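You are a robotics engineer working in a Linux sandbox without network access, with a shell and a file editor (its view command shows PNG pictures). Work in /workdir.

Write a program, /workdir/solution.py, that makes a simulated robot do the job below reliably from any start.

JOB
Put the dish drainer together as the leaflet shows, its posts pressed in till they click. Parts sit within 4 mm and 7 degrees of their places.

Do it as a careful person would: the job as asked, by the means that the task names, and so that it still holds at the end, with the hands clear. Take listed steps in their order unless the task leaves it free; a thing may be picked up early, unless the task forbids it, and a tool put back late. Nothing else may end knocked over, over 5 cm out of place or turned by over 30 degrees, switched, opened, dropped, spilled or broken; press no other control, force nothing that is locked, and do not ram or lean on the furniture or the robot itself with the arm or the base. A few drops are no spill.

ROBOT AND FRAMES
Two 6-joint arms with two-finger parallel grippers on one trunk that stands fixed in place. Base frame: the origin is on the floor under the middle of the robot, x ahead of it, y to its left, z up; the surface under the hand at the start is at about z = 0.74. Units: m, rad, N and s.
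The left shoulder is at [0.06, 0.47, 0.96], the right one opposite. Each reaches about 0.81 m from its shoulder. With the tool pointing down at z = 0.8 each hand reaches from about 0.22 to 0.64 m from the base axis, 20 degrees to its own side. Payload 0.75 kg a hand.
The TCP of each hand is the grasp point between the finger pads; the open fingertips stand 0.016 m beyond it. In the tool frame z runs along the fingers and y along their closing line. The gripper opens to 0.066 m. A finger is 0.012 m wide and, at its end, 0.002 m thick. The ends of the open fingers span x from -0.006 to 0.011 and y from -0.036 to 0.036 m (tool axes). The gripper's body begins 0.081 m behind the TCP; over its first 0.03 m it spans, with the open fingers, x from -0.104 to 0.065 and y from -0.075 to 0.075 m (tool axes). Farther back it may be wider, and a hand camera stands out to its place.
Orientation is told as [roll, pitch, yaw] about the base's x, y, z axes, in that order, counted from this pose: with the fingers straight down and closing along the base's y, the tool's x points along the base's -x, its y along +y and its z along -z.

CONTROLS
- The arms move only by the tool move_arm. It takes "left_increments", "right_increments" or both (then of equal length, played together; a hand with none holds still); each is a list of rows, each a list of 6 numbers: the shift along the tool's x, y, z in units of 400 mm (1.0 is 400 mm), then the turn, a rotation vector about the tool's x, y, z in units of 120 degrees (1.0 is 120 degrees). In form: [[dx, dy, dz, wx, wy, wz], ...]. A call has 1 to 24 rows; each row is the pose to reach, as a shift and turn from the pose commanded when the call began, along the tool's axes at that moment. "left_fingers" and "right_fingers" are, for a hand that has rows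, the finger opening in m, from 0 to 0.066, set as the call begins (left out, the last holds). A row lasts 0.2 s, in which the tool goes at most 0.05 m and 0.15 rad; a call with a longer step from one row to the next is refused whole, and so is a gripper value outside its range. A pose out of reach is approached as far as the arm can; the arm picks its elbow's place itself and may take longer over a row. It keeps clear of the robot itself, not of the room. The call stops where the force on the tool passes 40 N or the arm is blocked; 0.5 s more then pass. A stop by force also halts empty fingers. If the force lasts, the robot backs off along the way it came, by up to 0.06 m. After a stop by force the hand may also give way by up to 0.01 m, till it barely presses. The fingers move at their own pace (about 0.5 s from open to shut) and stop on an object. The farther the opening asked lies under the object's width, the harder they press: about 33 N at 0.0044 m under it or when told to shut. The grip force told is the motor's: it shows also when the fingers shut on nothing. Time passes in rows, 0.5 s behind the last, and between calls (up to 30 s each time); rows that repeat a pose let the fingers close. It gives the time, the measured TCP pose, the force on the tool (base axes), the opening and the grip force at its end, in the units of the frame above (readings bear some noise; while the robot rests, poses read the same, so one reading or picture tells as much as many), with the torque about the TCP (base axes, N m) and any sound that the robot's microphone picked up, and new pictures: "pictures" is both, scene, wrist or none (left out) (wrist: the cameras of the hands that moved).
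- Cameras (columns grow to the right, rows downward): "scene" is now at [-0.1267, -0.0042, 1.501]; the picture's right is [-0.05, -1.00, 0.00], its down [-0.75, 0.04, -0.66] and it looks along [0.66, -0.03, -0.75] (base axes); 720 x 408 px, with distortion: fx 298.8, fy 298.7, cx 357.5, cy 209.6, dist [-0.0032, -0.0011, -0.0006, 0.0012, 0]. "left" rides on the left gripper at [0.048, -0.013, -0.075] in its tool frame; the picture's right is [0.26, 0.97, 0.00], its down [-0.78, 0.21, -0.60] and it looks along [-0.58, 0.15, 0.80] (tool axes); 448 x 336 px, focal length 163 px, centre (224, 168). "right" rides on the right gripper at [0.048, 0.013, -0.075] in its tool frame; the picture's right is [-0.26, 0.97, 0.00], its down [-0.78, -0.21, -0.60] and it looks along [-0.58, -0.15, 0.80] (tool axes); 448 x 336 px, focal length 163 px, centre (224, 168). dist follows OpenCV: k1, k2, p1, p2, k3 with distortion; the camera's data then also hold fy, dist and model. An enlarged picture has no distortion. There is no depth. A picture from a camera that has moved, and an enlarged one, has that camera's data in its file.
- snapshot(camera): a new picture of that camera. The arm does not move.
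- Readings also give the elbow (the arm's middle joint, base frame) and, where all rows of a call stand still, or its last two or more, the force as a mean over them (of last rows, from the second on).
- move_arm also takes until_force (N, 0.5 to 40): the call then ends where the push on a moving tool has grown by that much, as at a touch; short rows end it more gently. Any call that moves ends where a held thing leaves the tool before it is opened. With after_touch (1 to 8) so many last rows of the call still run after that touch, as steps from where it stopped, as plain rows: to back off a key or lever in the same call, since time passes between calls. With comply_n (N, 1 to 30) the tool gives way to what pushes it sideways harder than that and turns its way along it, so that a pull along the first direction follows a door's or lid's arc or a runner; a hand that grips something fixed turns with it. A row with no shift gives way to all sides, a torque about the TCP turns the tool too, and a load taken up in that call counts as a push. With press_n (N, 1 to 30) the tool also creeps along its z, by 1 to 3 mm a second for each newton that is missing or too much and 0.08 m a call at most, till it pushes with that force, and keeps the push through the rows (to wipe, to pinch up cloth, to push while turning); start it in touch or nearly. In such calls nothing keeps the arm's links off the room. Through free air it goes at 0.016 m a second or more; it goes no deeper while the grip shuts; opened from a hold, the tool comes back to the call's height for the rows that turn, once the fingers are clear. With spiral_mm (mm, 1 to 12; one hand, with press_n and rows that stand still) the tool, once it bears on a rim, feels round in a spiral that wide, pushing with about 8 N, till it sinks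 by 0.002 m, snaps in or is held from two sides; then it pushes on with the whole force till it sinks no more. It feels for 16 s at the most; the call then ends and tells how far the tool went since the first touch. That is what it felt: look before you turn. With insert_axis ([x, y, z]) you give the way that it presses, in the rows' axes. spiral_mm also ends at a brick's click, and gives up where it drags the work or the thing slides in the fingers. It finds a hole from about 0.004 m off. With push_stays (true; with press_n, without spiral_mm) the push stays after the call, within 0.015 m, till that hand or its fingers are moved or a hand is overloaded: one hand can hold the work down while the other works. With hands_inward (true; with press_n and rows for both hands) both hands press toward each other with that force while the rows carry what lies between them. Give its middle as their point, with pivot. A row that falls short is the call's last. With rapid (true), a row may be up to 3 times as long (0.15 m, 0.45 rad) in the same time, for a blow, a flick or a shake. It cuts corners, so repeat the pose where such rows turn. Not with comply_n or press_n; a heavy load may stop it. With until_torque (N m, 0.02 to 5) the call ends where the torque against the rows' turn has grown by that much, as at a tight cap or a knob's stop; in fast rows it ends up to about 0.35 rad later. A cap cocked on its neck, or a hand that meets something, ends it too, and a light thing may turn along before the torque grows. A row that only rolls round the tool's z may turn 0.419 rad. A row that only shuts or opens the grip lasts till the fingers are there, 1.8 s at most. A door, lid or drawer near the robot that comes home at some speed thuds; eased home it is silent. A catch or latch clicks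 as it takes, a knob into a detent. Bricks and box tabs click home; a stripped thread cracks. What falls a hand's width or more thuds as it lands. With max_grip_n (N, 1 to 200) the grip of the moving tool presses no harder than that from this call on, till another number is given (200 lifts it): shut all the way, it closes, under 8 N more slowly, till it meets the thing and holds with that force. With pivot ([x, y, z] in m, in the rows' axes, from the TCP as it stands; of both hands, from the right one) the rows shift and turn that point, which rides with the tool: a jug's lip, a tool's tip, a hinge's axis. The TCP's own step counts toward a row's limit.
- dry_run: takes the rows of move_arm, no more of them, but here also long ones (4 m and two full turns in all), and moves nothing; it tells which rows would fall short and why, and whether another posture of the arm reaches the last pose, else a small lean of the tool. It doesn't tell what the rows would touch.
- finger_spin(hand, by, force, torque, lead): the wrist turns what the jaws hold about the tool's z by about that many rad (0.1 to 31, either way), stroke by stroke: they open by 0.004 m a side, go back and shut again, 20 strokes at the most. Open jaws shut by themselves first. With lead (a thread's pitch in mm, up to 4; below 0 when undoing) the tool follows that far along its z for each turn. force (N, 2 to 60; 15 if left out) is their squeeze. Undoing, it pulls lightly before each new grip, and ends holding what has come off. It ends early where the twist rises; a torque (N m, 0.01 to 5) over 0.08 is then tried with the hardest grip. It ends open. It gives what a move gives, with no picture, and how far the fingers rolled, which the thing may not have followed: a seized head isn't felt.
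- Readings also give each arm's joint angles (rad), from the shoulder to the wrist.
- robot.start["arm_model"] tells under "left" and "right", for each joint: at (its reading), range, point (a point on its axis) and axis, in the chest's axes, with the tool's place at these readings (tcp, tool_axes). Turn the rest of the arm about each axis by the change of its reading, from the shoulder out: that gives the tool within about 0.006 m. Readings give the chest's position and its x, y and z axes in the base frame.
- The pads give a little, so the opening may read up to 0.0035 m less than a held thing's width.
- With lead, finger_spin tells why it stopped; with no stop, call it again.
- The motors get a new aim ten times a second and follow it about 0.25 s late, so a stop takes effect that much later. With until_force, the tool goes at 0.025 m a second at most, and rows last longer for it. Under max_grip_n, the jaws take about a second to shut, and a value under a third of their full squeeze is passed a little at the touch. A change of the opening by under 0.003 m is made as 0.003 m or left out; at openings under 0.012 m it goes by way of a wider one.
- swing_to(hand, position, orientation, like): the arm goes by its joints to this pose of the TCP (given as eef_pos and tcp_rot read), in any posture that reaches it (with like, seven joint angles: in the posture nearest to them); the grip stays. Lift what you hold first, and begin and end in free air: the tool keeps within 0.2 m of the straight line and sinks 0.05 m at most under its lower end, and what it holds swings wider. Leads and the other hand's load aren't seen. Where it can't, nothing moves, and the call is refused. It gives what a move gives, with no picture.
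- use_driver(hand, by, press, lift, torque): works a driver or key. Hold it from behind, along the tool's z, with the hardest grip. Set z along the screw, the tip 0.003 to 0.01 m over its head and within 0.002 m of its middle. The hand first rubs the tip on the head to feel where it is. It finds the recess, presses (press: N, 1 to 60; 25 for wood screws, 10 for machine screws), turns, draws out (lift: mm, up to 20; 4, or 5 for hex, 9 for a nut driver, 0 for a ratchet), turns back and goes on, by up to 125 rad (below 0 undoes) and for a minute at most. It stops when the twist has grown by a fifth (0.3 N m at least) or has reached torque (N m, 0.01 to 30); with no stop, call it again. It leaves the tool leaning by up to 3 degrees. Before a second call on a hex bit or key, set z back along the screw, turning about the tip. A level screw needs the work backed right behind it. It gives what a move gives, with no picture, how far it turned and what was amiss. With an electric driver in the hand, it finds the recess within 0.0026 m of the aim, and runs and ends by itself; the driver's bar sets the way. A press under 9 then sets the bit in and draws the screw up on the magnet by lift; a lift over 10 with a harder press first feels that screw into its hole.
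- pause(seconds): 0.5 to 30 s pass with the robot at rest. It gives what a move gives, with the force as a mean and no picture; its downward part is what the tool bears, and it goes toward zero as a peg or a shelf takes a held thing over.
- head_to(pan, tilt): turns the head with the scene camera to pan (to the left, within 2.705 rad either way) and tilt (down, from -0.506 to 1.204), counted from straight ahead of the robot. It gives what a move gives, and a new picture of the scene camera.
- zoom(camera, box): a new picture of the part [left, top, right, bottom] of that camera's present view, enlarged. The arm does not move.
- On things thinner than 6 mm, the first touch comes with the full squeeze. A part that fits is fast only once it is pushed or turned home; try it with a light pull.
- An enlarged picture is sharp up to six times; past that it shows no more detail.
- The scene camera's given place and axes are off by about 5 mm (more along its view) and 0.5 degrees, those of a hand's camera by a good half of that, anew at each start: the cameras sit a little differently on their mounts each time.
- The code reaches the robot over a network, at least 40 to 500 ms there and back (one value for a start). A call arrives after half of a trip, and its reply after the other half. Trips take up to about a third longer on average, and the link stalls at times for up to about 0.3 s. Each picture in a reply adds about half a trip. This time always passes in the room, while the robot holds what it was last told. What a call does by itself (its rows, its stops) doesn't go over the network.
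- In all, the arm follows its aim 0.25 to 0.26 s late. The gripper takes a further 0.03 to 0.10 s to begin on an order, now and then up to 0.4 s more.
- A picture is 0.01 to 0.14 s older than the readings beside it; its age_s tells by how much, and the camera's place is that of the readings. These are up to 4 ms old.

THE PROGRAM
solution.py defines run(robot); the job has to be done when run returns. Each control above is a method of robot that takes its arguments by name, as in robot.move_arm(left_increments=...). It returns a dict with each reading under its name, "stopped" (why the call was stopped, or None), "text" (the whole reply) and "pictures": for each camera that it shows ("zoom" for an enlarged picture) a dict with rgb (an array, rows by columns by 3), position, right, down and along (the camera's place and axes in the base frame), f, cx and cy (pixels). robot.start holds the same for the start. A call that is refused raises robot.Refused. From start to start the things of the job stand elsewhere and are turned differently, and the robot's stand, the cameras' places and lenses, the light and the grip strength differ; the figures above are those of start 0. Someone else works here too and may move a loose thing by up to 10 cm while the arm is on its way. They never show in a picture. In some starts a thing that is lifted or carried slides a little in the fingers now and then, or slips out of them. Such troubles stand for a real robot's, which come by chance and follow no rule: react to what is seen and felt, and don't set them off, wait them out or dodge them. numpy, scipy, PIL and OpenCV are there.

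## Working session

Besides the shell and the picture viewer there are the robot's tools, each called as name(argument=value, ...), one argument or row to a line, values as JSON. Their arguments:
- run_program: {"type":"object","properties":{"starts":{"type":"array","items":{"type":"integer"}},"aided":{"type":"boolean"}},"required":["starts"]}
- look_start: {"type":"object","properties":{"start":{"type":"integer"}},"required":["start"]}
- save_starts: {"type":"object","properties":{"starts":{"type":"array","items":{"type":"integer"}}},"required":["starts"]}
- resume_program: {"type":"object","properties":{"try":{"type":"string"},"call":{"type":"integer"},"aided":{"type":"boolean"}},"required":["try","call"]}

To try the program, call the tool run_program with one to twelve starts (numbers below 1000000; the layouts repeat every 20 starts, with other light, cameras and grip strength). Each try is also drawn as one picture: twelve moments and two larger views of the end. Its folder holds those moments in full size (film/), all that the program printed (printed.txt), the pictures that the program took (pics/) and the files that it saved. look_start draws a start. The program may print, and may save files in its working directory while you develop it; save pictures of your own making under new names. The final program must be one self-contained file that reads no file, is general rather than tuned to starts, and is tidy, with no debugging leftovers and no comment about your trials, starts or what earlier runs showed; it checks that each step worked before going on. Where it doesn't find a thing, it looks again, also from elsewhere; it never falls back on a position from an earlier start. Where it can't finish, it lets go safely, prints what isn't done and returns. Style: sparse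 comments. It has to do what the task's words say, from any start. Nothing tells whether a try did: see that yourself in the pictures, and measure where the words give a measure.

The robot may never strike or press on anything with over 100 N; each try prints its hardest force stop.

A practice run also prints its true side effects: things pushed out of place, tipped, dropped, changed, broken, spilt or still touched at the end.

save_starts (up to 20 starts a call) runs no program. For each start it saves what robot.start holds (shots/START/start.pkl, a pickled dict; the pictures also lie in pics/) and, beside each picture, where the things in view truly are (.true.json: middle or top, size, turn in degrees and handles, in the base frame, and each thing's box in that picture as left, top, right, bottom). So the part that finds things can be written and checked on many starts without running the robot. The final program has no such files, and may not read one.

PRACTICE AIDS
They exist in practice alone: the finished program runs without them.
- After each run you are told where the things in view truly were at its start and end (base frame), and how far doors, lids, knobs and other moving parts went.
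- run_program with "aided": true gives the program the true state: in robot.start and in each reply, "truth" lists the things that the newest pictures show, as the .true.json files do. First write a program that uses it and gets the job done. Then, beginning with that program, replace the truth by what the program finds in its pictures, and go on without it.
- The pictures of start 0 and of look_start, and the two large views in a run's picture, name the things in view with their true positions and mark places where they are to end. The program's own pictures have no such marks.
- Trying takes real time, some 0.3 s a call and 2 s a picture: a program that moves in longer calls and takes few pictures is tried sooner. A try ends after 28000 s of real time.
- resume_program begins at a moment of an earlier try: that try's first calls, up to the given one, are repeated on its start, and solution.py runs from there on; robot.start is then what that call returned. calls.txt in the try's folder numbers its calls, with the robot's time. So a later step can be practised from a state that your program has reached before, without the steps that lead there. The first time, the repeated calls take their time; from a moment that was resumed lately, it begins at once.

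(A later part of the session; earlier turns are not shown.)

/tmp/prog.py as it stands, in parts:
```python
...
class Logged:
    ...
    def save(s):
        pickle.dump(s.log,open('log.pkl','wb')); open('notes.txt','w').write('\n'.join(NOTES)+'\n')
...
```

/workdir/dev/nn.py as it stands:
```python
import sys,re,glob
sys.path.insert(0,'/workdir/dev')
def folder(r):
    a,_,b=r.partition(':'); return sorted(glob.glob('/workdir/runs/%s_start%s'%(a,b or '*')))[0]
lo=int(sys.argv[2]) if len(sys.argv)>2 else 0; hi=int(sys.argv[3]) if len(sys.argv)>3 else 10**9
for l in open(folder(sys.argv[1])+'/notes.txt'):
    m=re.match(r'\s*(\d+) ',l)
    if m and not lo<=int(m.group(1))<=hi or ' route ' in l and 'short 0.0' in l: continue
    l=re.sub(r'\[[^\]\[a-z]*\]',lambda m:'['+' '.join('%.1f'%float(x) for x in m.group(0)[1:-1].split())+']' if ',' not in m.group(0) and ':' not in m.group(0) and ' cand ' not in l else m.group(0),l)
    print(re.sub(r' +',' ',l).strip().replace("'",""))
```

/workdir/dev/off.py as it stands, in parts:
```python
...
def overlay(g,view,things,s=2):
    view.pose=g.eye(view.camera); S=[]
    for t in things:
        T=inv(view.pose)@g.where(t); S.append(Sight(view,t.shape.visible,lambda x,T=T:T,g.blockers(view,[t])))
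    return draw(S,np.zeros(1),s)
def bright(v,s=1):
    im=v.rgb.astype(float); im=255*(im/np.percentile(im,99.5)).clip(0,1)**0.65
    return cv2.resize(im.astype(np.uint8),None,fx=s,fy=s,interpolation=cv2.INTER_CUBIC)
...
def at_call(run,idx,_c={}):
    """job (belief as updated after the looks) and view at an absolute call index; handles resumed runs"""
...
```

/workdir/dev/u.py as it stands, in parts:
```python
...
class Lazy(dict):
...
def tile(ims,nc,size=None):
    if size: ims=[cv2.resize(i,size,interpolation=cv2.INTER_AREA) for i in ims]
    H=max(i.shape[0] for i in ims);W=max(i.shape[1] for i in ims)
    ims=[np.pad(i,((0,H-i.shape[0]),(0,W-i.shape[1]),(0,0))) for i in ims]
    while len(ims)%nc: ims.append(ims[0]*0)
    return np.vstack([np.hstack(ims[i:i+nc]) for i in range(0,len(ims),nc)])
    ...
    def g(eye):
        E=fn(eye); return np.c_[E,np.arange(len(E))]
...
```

```bash
cd /workdir/dev; cat > k8.py <<'EOF'
from off import *
ims=[]
for a in sys.argv[1:]:
    r,s,i,name=a.split(':'); g,v=at_call(r+':'+s,int(i))
    v.rgb=bright(v) if 'b' in name.split(',') else v.rgb
    im=overlay(g,v,[g.by[n] for n in name.split(',') if n!='b'],2); im=im[0] if isinstance(im,list) else im; im=cv2.resize(im,None,fx=440/im.shape[0],fy=440/im.shape[0],interpolation=cv2.INTER_AREA)
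    cv2.putText(im,a,(3,14),0,0.5,(255,0,0),1); ims.append(im)
save('v',tile(ims,2))
EOF
python k8.py "037:172:314:hoop 4" "037:172:315:hoop 4" "037:172:952:hoop 4" "037:172:963:hoop 4" "037:172:255:hoop 4" "037:172:303:hoop 4"
```

```text
(no output)
```

View /workdir/pics/v.png

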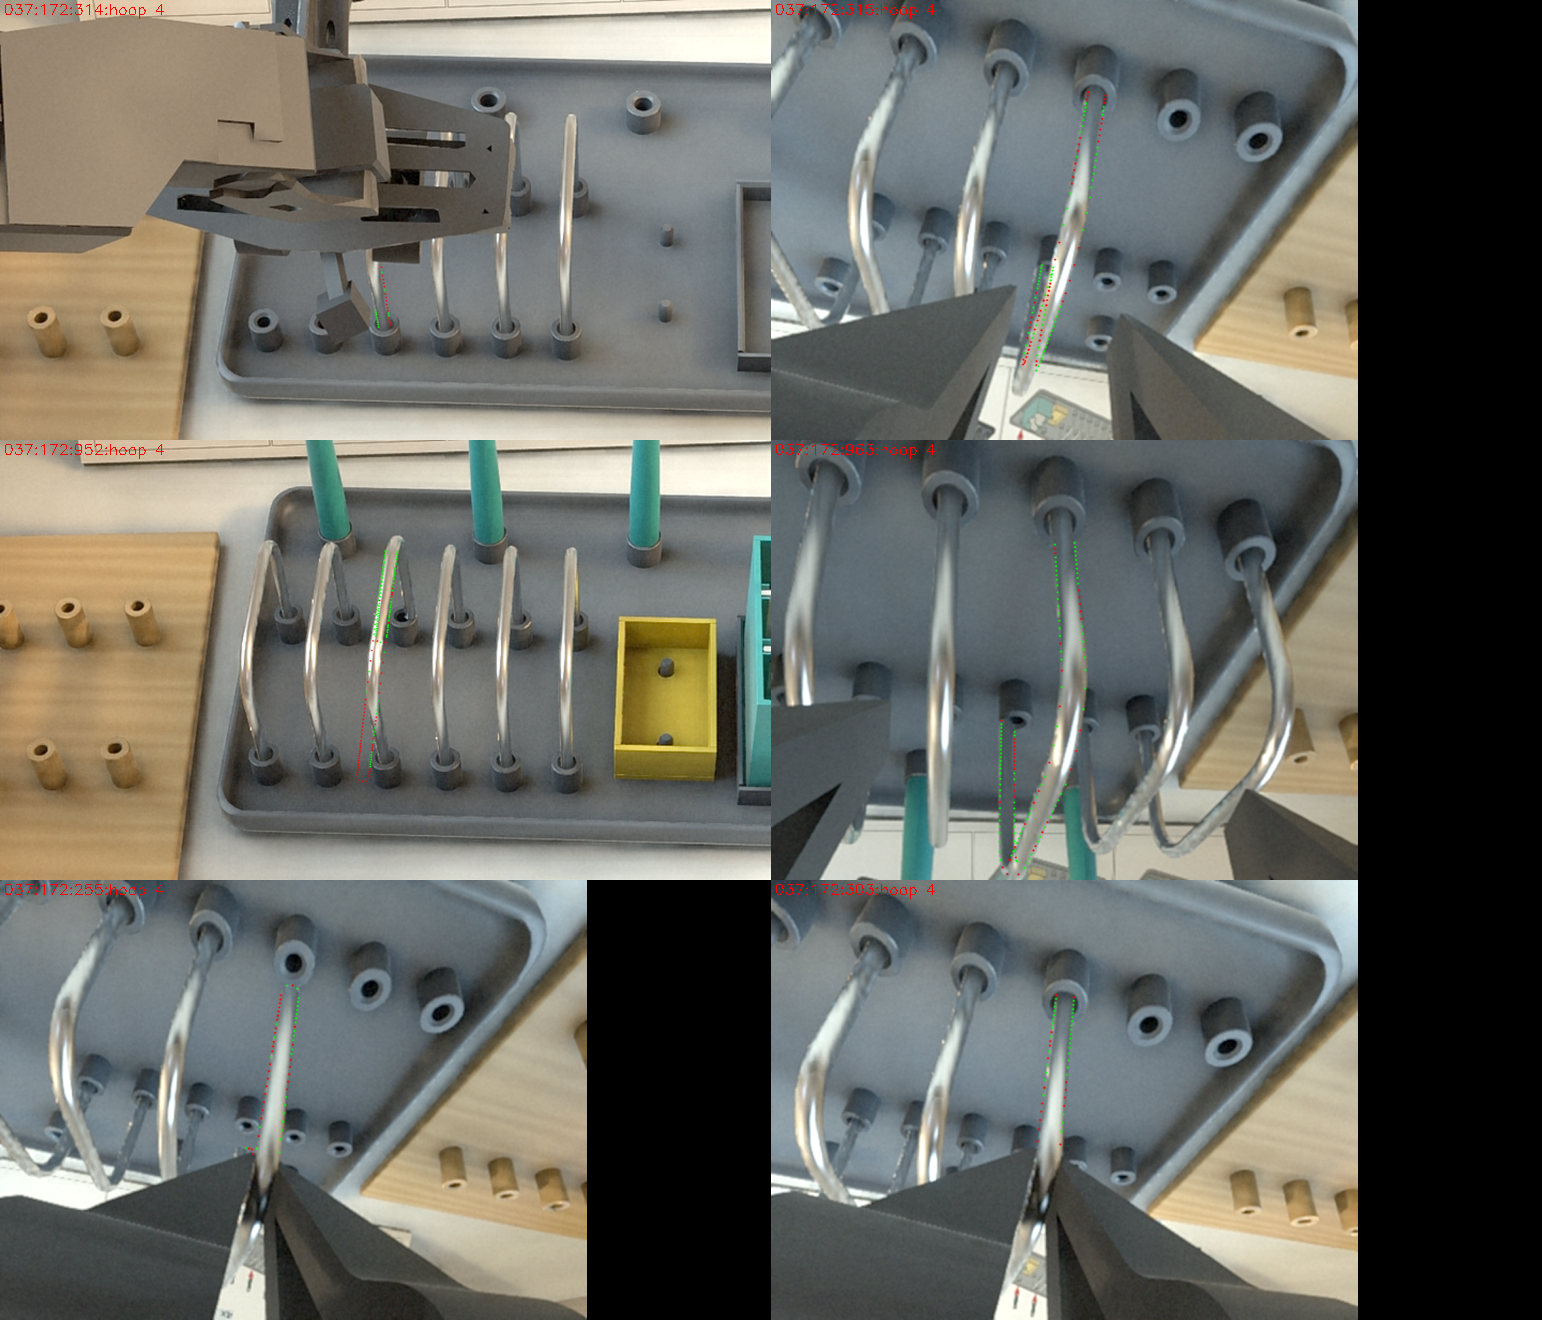

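```bash
cd /workdir/dev; python k8.py "037:160:92:hoop 1" "037:160:93:hoop 1" "037:165:92:hoop 1" "037:165:93:hoop 1" "037:170:370:hoop 6" "037:170:371:hoop 6"; python nn.py 037:170 364 427 | cut -c1-110;  python nn.py 037:165 44 93 | grep -v -E "feed|draw|sink"
```

```text
364 see hoop board [left, scene] 0 s0.76 n463 m171 x1.0
364 host moved [0.0 0.8 0.1] [0.1 -0.0 -0.2]
365 plan [1.1 left 104]
365 DELIVER hoop 6 1.14 True
367 watch base s0.77 n412 m142 x0.3
371 see base [left, scene, right] 0 s0.77 n510 m167 x1.3
371 see hoop 6 [left, scene, right] 0 s0.68 n238 m52 x1.4
371 standing [4.2 38.0 2.5]
373 feed over 7.3 off 1.6 [1.2 -0.9] [-0.5 0.1 0.2] [2.4 -1.7 0.5] [-3.0 -15.0 2.1 4.4 -5.1 -2.8]
374 feed over 6.0 off 1.5 [0.9 -1.0] [-0.5 0.2 0.2] [0.8 -0.7 1.2] [-3.3 -5.0 0.3 6.1 -5.1 -2.7]
375 feed over 4.6 off 1.4 [0.9 -0.9] [-0.3 0.2 0.2] [1.0 -1.0 1.1] [-2.6 -4.0 -1.1 4.7 -5.6 -0.1]
376 feed over 2.7 off 1.4 [0.9 0.9] [0.1 0.2 0.1] [0.7 -0.7 1.1] [-2.7 -5.0 -1.1 -1.0 -2.6 1.2]
377 feed over 1.6 off 0.7 [0.2 -0.5] [0.1 0.2 -0.2] [0.9 -1.1 1.4] [-0.2 -3.8 -1.8 -3.0 -3.3 0.9]
378 feed over 0.4 off 0.5 [0.2 -0.2] [0.1 0.2 -0.2] [-0.7 0.6 2.4] [0.4 -2.8 -2.6 -4.7 -2.8 0.9]
379 feed over -0.5 off 0.6 [-0.5 -0.0] [0.2 0.3 -0.1] [-0.9 0.5 2.1] [0.3 -2.5 -1.5 -3.4 -2.8 -0.2]
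380 feed over -0.7 off 0.7 [-0.6 0.1] [0.2 0.3 -0.1] [-1.7 1.1 7.0] [0.3 -0.8 0.2 -3.1 -5.5 -1.1]
381 feed over -0.7 off 0.8 [-0.6 0.3] [0.2 0.3 0.1] [-3.2 2.0 5.6] [0.7 -0.5 -0.3 -2.8 -2.7 1.9]
382 feed over -0.7 off 0.9 [-0.7 0.3] [0.2 0.3 0.1] [-2.8 1.4 4.7] [0.8 -0.7 0.1 -1.8 3.5 3.9]
385 see base [left, scene, right] 0 s0.73 n485 m143 x0.9
385 see hoop 6 [left, scene, right] 0 s0.67 n266 m56 x1.8
385 standing [0.8 16.7 0.6]
385 feed over -1.3 off 0.8 [0.0 -0.4] [-0.4 -0.4 0.5] [-2.8 1.4 4.7] [0.8 -0.7 0.1 -1.8 3.5 3.9]
386 feed over -1.4 off 1.0 [0.2 -0.9] [-0.4 -0.6 0.1] [-1.9 2.1 4.3] [0.6 -2.1 3.0 0.8 -2.7 3.3]
387 feed over -1.4 off 1.0 [0.2 -0.9] [-0.4 -0.6 0.1] [-0.2 -0.1 7.7] [0.6 0.3 4.2 1.7 -7.5 3.8]
388 feed over -1.3 off 0.4 [-0.1 -0.3] [-0.2 -0.5 0.1] [-0.5 0.6 11.1] [1.2 1.8 1.3 1.7 -4.9 5.8]
389 feed over -1.3 off 0.4 [-0.1 -0.4] [-0.2 -0.5 -0.0] [-0.9 1.2 10.8] [1.3 1.4 2.0 3.2 -6.1 4.7]
390 feed over -1.3 off 0.3 [-0.1 -0.3] [-0.2 -0.5 -0.0] [-2.3 2.8 9.0] [1.2 1.2 2.3 4.7 -6.8 3.7]
391 feed over -1.3 off 0.3 [-0.2 -0.2] [-0.2 -0.5 -0.0] [-2.6 2.6 9.4] [1.2 0.8 3.1 5.9 -7.4 3.0]
392 feed over -1.3 off 0.3 [-0.2 -0.2] [-0.2 -0.5 -0.0] [-0.4 1.1 9.9] [1.2 0.8 3.1 7.1 -7.2 2.2]
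398 see base [left, scene, right] 0 s0.78 n519 m170 x1.0
398 see hoop 6 [left, scene, right] 0 s0.67 n270 m62 x2.8
398 standing [2.9 31.8 2.2]
400 feed over 8.4 off 1.7 [-0.8 1.2] [0.4 0.4 0.3] [-4.5 4.1 -0.9] [0.6 -2.7 -21.9 -2.2 12.7 4.7]
401 feed over 7.9 off 0.8 [-0.5 0.7] [0.2 0.1 -0.0] [-2.9 3.1 -0.2] [0.5 -4.7 -13.0 -3.1 1.5 2.4]
402 feed over 5.4 off 0.8 [-0.6 0.6] [0.1 -0.0 -0.0] [-3.9 3.8 -0.1] [0.4 -8.2 -9.8 -2.9 -3.5 1.9]
403 feed over 4.4 off 1.6 [-0.9 1.3] [0.2 -0.0 0.0] [-2.4 1.8 0.6] [0.7 -8.3 -7.9 -5.0 -2.5 4.0]
404 feed over 4.6 off 3.4 [-2.2 2.6] [0.4 0.3 0.1] [-0.1 0.2 1.4] [0.2 -6.8 -6.0 -4.8 2.4 4.5]
405 feed over 3.1 off 2.5 [-2.1 1.3] [0.1 0.2 0.1] [-1.1 0.9 0.4] [0.2 -9.3 -6.6 -1.3 7.1 3.6]
406 feed over 2.7 off 2.4 [-2.0 1.1] [0.1 0.2 0.1] [-0.3 0.1 0.4] [0.4 -9.3 -8.2 -0.1 12.4 3.7]
407 feed over 0.7 off 2.2 [1.1 -1.8] [-0.4 -0.5 -0.2] [-2.9 2.6 0.2] [0.6 -9.8 -5.2 -0.1 -2.8 1.3]
408 feed over 0.9 off 0.8 [-0.7 -0.0] [-0.1 -0.1 -0.1] [-0.2 0.1 0.5] [0.3 -10.5 -5.4 1.5 3.7 -0.1]
409 feed over -1.0 off 1.5 [-1.3 0.5] [-0.1 -0.1 -0.1] [-2.1 1.5 0.4] [0.2 -13.6 -1.3 2.4 -2.5 -1.2]
410 feed over -1.4 off 1.9 [-1.6 0.9] [-0.0 0.0 -0.1] [0.3 0.3 3.7] [0.2 -3.6 -2.5 3.0 1.2 -2.2]
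411 feed over -6.0 off 0.7 [-0.1 -0.7] [-0.4 -0.5 -0.0] [-1.8 2.6 0.7] [0.6 -10.1 0.5 3.5 -3.3 -1.1]
414 see base [left, scene, right] 0 s0.73 n487 m138 x1.0
414 see hoop 6 [left, scene, right] 0 s0.66 n219 m49 x1.0
414 see hoop 6 [left, scene, right] 1 s0.66 n216 m42 x0.8
414 see hoop 6 [left, scene, right] 2 s0.68 n215 m43 x0.8
414 standing [1.1 11.9 0.7]
415 sink h 11.6 [-0.3 -0.8] [-0.5 -0.6 -0.1] [1.7 0.0 -1.1]
416 sink h 4.7 [-0.5 -1.0] [-0.3 -0.3 -0.1] [1.8 -0.6 1.2]
417 sink h 1.1 [-0.4 -1.0] [-0.4 -0.3 -0.1] [1.6 -0.3 1.3]
418 sink h -0.8 [-0.6 -0.1] [-0.1 -0.2 -0.1] [0.7 -0.3 11.5]
426 see hoop 6 [scene, left] 0 s0.72 n157 m34 x0.4
426 PLACED hoop 6 [0.2 0.1 0.2]
426 plan [1.1 right 428]
426 FETCH sponge dish right 1.05 lean 11 [1.8 40.5 32.8]
45 grip 4.6 [-0.6 -0.5 0.7] [0.1 0.1 0.0]
52 see hoop board [left, scene] 0 s0.78 n254 m103 x0.8
52 host moved [-1.0 0.4 -0.3] [0.2 -0.1 -0.2]
59 see hoop board [left, scene] 0 s0.75 n278 m103 x0.9
59 host moved [-1.3 0.5 -0.2] [0.2 -0.1 -0.4]
60 plan [0.0 left 104]
60 DELIVER hoop 1 0.03 True
62 watch base s0.86 n398 m141 x0.6
66 see base [left, scene, right] 0 s0.82 n951 m325 x1.7
66 see hoop 1 [left, scene, right] 0 s0.81 n222 m72 x1.3
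66 standing [3.5 36.8 1.9]
80 see base [left, scene, right] 0 s0.81 n750 m249 x1.5
80 see hoop 1 [left, scene, right] 0 s0.89 n202 m78 x0.4
80 standing [0.6 12.7 0.3]
93 see hoop 1 [scene, left] 0 s0.51 n89 m7 x1.8
93 see hoop 1 [scene, left] 1 s0.74 n89 m13 x1.3
93 TROUBLE the hoop 1 is not seen in its place
```

View /workdir/pics/v.png

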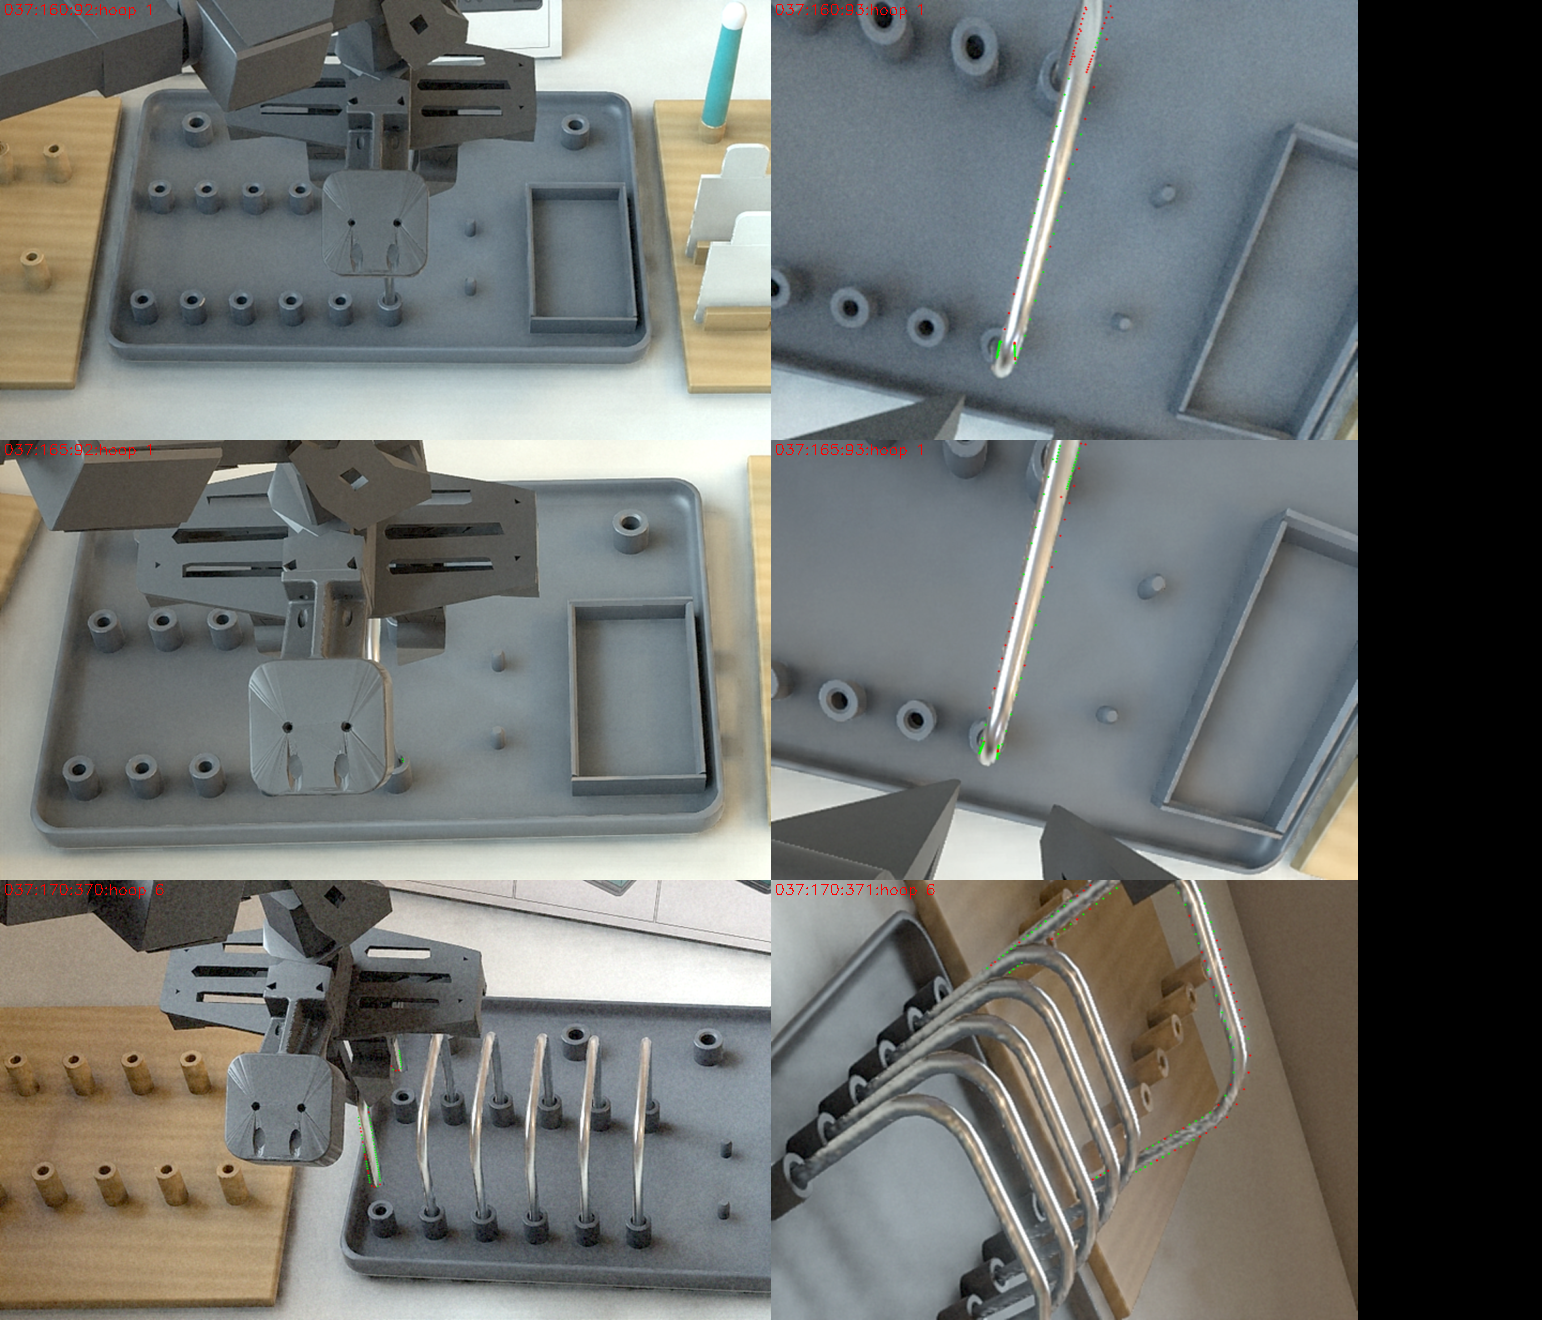

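```bash
cd /workdir/dev; wc -l s*.py d_log.py; cat mk.sh; cat s4_rig.py
```

```text
   439 s1_core.py
   356 s2_models.py
   235 s3_belief.py
   274 s4_rig.py
   224 s5_plan.py
   201 s6_find.py
   551 s7_job.py
    13 slides.py
  2065 sol_023.py
    10 st.py
    49 d_log.py
  4417 total
cd /workdir/dev; cat s1_core.py s2_models.py s3_belief.py s4_rig.py s5_plan.py s6_find.py s7_job.py d_log.py $1 > ../solution.py; python -m pyflakes ../solution.py 2>/dev/null | head; python -c "import ast;ast.parse(open('/workdir/solution.py').read())"


# ---------------------------------------------------------------- moving and looking

class Trouble(Exception):
    """A step went wrong; `thing` may not be where it was believed."""

    def __init__(self, message, thing=None):
        super().__init__(message)
        self.thing = thing


class Thing:
    """Its pose is kept relative to its holder: an arm, another thing, or None for the room."""

    def __init__(self, name, shape):
        self.name, self.shape = name, shape
        self.known = self.clicked = False
        self.holder = self.seat = self.grasp = self.first = None

    def chain(self):
        links = [self]
        while links[-1].holder:
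            links.append(links[-1].holder)
        return links


class Rig:
    """The robot's calls, and what its pictures tell about where things are."""

    def __init__(self, robot):
        self.robot = robot
        self.belief = Belief()
        self.belief.put("scene", np.zeros(6), spread_of(7, 0.6))
        self.arms = {side: Arm(side, robot.start, self.belief) for side in ("left", "right")}
        self.scene = View(robot.start["pictures"]["scene"])
        self.things, self.earlier = [], []
        self.clicks = 0

    def take(self, reply):
        for arm in self.arms.values():
            arm.read(reply)
        self.clicks += any(word in str(reply.get("heard")) for word in ("snap", "click"))
        return reply

    def held(self, arm):
        return next((t for t in self.things if t.holder is arm), None)

    def lose(self, part):
        self.put(part, self.where(part), spread_of(5, 5))
        part.known, part.seat = False, None

    def check_grips(self):
        for arm in self.arms.values():
            part = self.held(arm)
            if part and arm.width < max(part.grasp.width - 5 * MM, 0.8 * MM):
                self.lose(part)
                raise Trouble("the %s has slipped out of the fingers" % part.name, part)

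    def anchor(self, arm):
        """Commands the arm outright to rest where it is, as the robot's own record of the command can shift."""
        lead = arm.free_lead()
        lead[1] = arm.slack(arm.q)[:, 1].mean()
        T = arm.chain.forward(arm.q + lead)
        orientation = Rotation.from_matrix(T[:3, :3] @ DOWN).as_euler("xyz")
        try:
            reply = self.take(self.robot.swing_to(hand=arm.name, position=T[:3, 3].tolist(),
                                                  orientation=orientation.tolist(), like=list(arm.angles)))
            arm.command = arm.reading if reply["stopped"] else T
        except self.robot.Refused:
            note("REFUSED")  # DEV
            pass
        arm.lead = arm.chain.inverse(arm.command)[0] - arm.q

    def send(self, poses, hold=0, width=None, **options):
        """Commands each arm in `poses` through its list; returns why the motion stopped, if it did."""
        total = max(map(len, poses.values())) + hold
        for first in range(0, total, 24):
            call = dict(options)
            for arm, P in poses.items():
                P = (P + P[-1:] * total)[first:min(first + 24, total)]
                steps = [untwist(inv(arm.command) @ T) / np.repeat([0.4, 120 * DEG], 3) for T in P]
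                call[arm.name + "_increments"] = np.round(steps, 7).tolist()
                if width is not None and first == 0:
                    call[arm.name + "_fingers"] = float(np.clip(width, 0, 0.066))
                arm.command = P[-1]
            reply = self.take(self.robot.move_arm(**call))
            for arm in self.arms.values():
                if reply["stopped"] and arm in poses:
                    arm.command = arm.reading
                arm.lead = arm.chain.inverse(arm.command)[0] - arm.q
                if arm in poses and np.abs(arm.lead[[2, 4]]).max() > 0.075 and norm(arm.force) < 12:
                    note("ADRIFT", arm.lead * 1e3, arm.force)  # DEV
                    self.anchor(arm)
            self.check_grips()
            if reply["stopped"]:
                return reply["stopped"]
        return None

    def follow(self, arm, path, **options):
        """Takes the arm through a list of joint angles."""
        before = arm.q
        stopped = self.send({arm: arm.rows(path)}, hold=1, **options)
        self.belief.loosen(arm.name, np.r_[[2e-4] * 6, [0.3 * MM] * 3, np.zeros(6)] * np.sqrt(norm(arm.q - before)))
        return stopped

    @staticmethod
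    def eased(n):
        t = np.arange(1, n + 1) / n
        return t * t * (3 - 2 * t)

    def joint_line(self, arm, q0, q1, pace=0.028):
        x = gap(arm.chain.forward(q0), arm.chain.forward(q1))
        n = int(max(norm(x[:3]) / pace, norm(x[3:]) / 0.09, np.abs(q1 - q0).max() / 0.1)) + 2
        return [q0 + (q1 - q0) * t for t in self.eased(n)]

    def nudge(self, arm, step, hold=0, **options):
        """Adds a step to the joint commands, so that what a joint lags behind is kept."""
        lead = arm.taken_up(arm.q, step)
        x = gap(arm.reading, arm.chain.forward(arm.q + step))
        n = 2 + int(max(norm(x[:3]) / 0.005, norm(x[3:]) / 0.03))
        poses = [arm.command]
        for t in np.arange(1, n + 1) / n:
            poses += arm.bridge(poses[-1], arm.chain.forward(arm.q + lead + t * step))
        return self.send({arm: poses[1:]}, hold, **options)

    def glide(self, arm, T, point=np.zeros(3), stride=0.015, within=0.003):
        """Takes the tool's `point` straight to its place in T, step by step; True once it is there."""
        way = arm.miss(T, point)[:3]
        for _ in range(int(norm(way) / stride) + 9):
            miss = arm.miss(T, point)
            if norm(miss[:3] * (1, 1, 0.7)) < within and norm(miss[3:]) < 7 * within:
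                return True
            ahead = miss[:3] @ unit(way)
            wish = 0.7 * miss
            wish[:3] += unit(way) * (np.clip(0.9 * ahead, -stride, stride) - 0.7 * ahead)
            if self.nudge(arm, arm.step_for(wish, point)) or -arm.force @ unit(way) > 14:
                note("  glide blocked", arm.force)  # DEV
                break
        return False

    def push(self, arm, point, force):
        """Adds to the commands what makes the tool's `point` push with `force` more."""
        step = arm.slope(point)[:3].T @ force / arm.STIFFNESS
        return self.send({arm: arm.bridge(arm.command, arm.chain.forward(arm.q + arm.lead + step))}, hold=2)

    def relax(self, arm):
        """Takes off any push, leaving the shoulder in the middle of its slack."""
        arm.lead[1] = arm.slack(arm.q)[:, 1].mean()
        self.follow(arm, [arm.q])

    def grip(self, arm, width, rows=4, **options):
        return self.send({arm: [arm.command]}, hold=rows, width=width, **options)

    def put(self, thing, T, sigma, holder=None):
        """Sets the thing's pose in the room, and what it rides on."""
        thing.holder, thing.known = holder, True
        self.belief.put(thing.name, inv(self.where(holder)) @ T, sigma)

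    def where(self, thing, values=None):
        values = values or self.belief.value
        if thing is None:
            return np.eye(4)
        if isinstance(thing, Arm):
            return thing.true(thing.q, values)
        return self.where(thing.holder, values) @ values[thing.name]

    def hull(self, thing):
        return apply(self.where(thing), thing.shape.hull)

    def eye(self, camera, values=None):
        values = values or self.belief.value
        if camera == "scene":
            return nudged(self.scene.told, values["scene"])
        arm = self.arms[camera]
        return arm.true(arm.q, values) @ arm.lens(values)

    def view(self, camera, picture):
        view = View(picture)
        view.camera, view.pose, view.robot = camera, self.eye(camera), self.robot_solids(camera)
        return view

    def zoom(self, camera, points, margin=0.02, grain=0.35 * MM):
        """An enlarged picture that holds the world points, as far as the camera sees them, with pixels no finer than `grain`."""
        whole = self.scene if camera == "scene" else self.arms[camera].whole
        P = apply(inv(self.eye(camera)), points)
        size = np.array([whole.w, whole.h], float)
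        uv, pad = whole.pixels(P), margin * whole.f / np.maximum(P[:, 2:], 0.05)
        lo, hi = np.clip((uv - pad).min(0), 0, size), np.clip((uv + pad).max(0), 0, size)
        share = min(max(((hi - lo) / size).max(), 1 / 5.5, grain * whole.f / max(P[:, 2].mean(), 0.05)), 0.95)
        middle = np.clip((lo + hi) / 2, share * size / 2, size - share * size / 2)
        window = np.r_[middle - share * size / 2, middle + share * size / 2]
        return self.view(camera, self.robot.zoom(camera=camera, box=window.round(1).tolist())["pictures"]["zoom"])

    def robot_solids(self, camera):
        solids = [Trunk.plate]
        for side, arm in self.arms.items():
            solids += placed(arm.pose, Gripper.fingers(arm.width) + (Gripper.body if side != camera else []))
            solids.append(rod(*arm.chain.links(arm.q), 0.035))
        return solids

    def blockers(self, view, but):
        solids = list(view.robot)
        for other in self.things:
            if other.known and other not in but:
                solids += placed(self.where(other), other.shape.solids)
        return placed(inv(self.eye(view.camera)), solids)

    def prior(self, view, thing):
        """The thing in the camera's frame, its slope by the state, and the noise beside the state."""
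        camera = view.camera
        if thing.holder and thing.holder.name == camera:
            def pose(values):
                return inv(thing.holder.lens(values)) @ values[thing.name]
            shake = spread_of(0.05, 0.02)
        else:
            def pose(values):
                return inv(self.eye(camera, values)) @ self.where(thing, values)
            shake = spread_of(0.1, 0.005) if camera == "scene" else spread_of(0.2, 0.08)
        T, H = self.belief.jacobian(pose, {camera} | {link.name for link in thing.chain()})
        lever = np.eye(6)
        lever[:3, 3:] = np.cross(T[:3, 3], np.eye(3))
        noise = lever @ np.diag(shake ** 2) @ lever.T + np.diag(spread_of((0.2, 0.2, 0.2 + 1.5 * norm(T[:3, 3])), 0.12) ** 2)
        return T, H, noise

    def match(self, views, thing, slack=None, tries=1500):
        """Fits the thing to the views, starting from the belief widened by `slack`; `accept` takes the result in."""
        priors = [self.prior(view, thing) for view in views]
        H = np.vstack([p[1] for p in priors])
        slack = np.zeros((6, 6)) if slack is None else slack
        own = H[:, self.belief.index[thing.name]]
        S = H @ self.belief.cov @ H.T + own @ slack @ own.T + block_diag(*[p[2] for p in priors])
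        root = np.linalg.cholesky(S)
        sights = [Sight(view, thing.shape.visible, lambda x, T=p[0], L=root[6 * k:6 * k + 6]: nudged(T, L @ x), self.blockers(view, [thing]))
                  for k, (view, p) in enumerate(zip(views, priors))]
        fit = Fit(sights, np.ones(len(root))).find(tries)

        def accept():
            self.belief.loosen(thing.name, slack)
            self.belief.absorb(H, root, fit)
        fit.accept = accept
        return fit

    def play(self, thing, shift_mm, turn_deg, point=None):
        """A covariance for a thing that shifts and turns about `point`, by amounts along its own axes."""
        R = self.belief.value[thing.name][:3, :3]
        L = block_diag(R, R)
        L[:3, 3:] = np.cross(R.T, -R @ (thing.shape.middle if point is None else point)).T
        return L @ np.diag(spread_of(shift_mm, turn_deg) ** 2) @ L.T

    def observe(self, views, thing, *slacks, gain=0.05):
        """Updates the thing from the views, allowing it ever more play till it fits well."""
        best = None
        for k, slack in enumerate(slacks or [None]):
            fit = self.match(views, thing, slack, 1500 * (k + 1))
            note("  see", thing.name, [v.camera for v in views], k, fit)  # DEV
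            if fit.count > 20 and fit.support > (best.support + gain if best else thing.shape.trust):
                best = fit
                if fit.support > thing.shape.trust + 0.14:
                    break
        if best:
            best.accept()
        return best is not None

    def calibrate_fingers(self, arm):
        view = self.zoom(arm.name, apply(arm.pose, mm((0, -45, 0), (0, 45, 0), (0, 0, 16))), 0.012, 0.0)
        T, H = self.belief.jacobian(lambda values: inv(arm.lens(values)), [arm.name])
        root = np.linalg.cholesky(H @ self.belief.cov @ H.T + np.diag(spread_of(0.3, 0.3) ** 2))
        edges = Gripper.edges(arm.width)
        fit = Fit([Sight(view, lambda eye: edges, lambda x: nudged(T, root @ x))], np.ones(6)).find(3000)
        note("  fingers", arm.name, fit)  # DEV
        if fit.support > 0.7:
            self.belief.absorb(H, root, fit)
        return fit.support > 0.7
```

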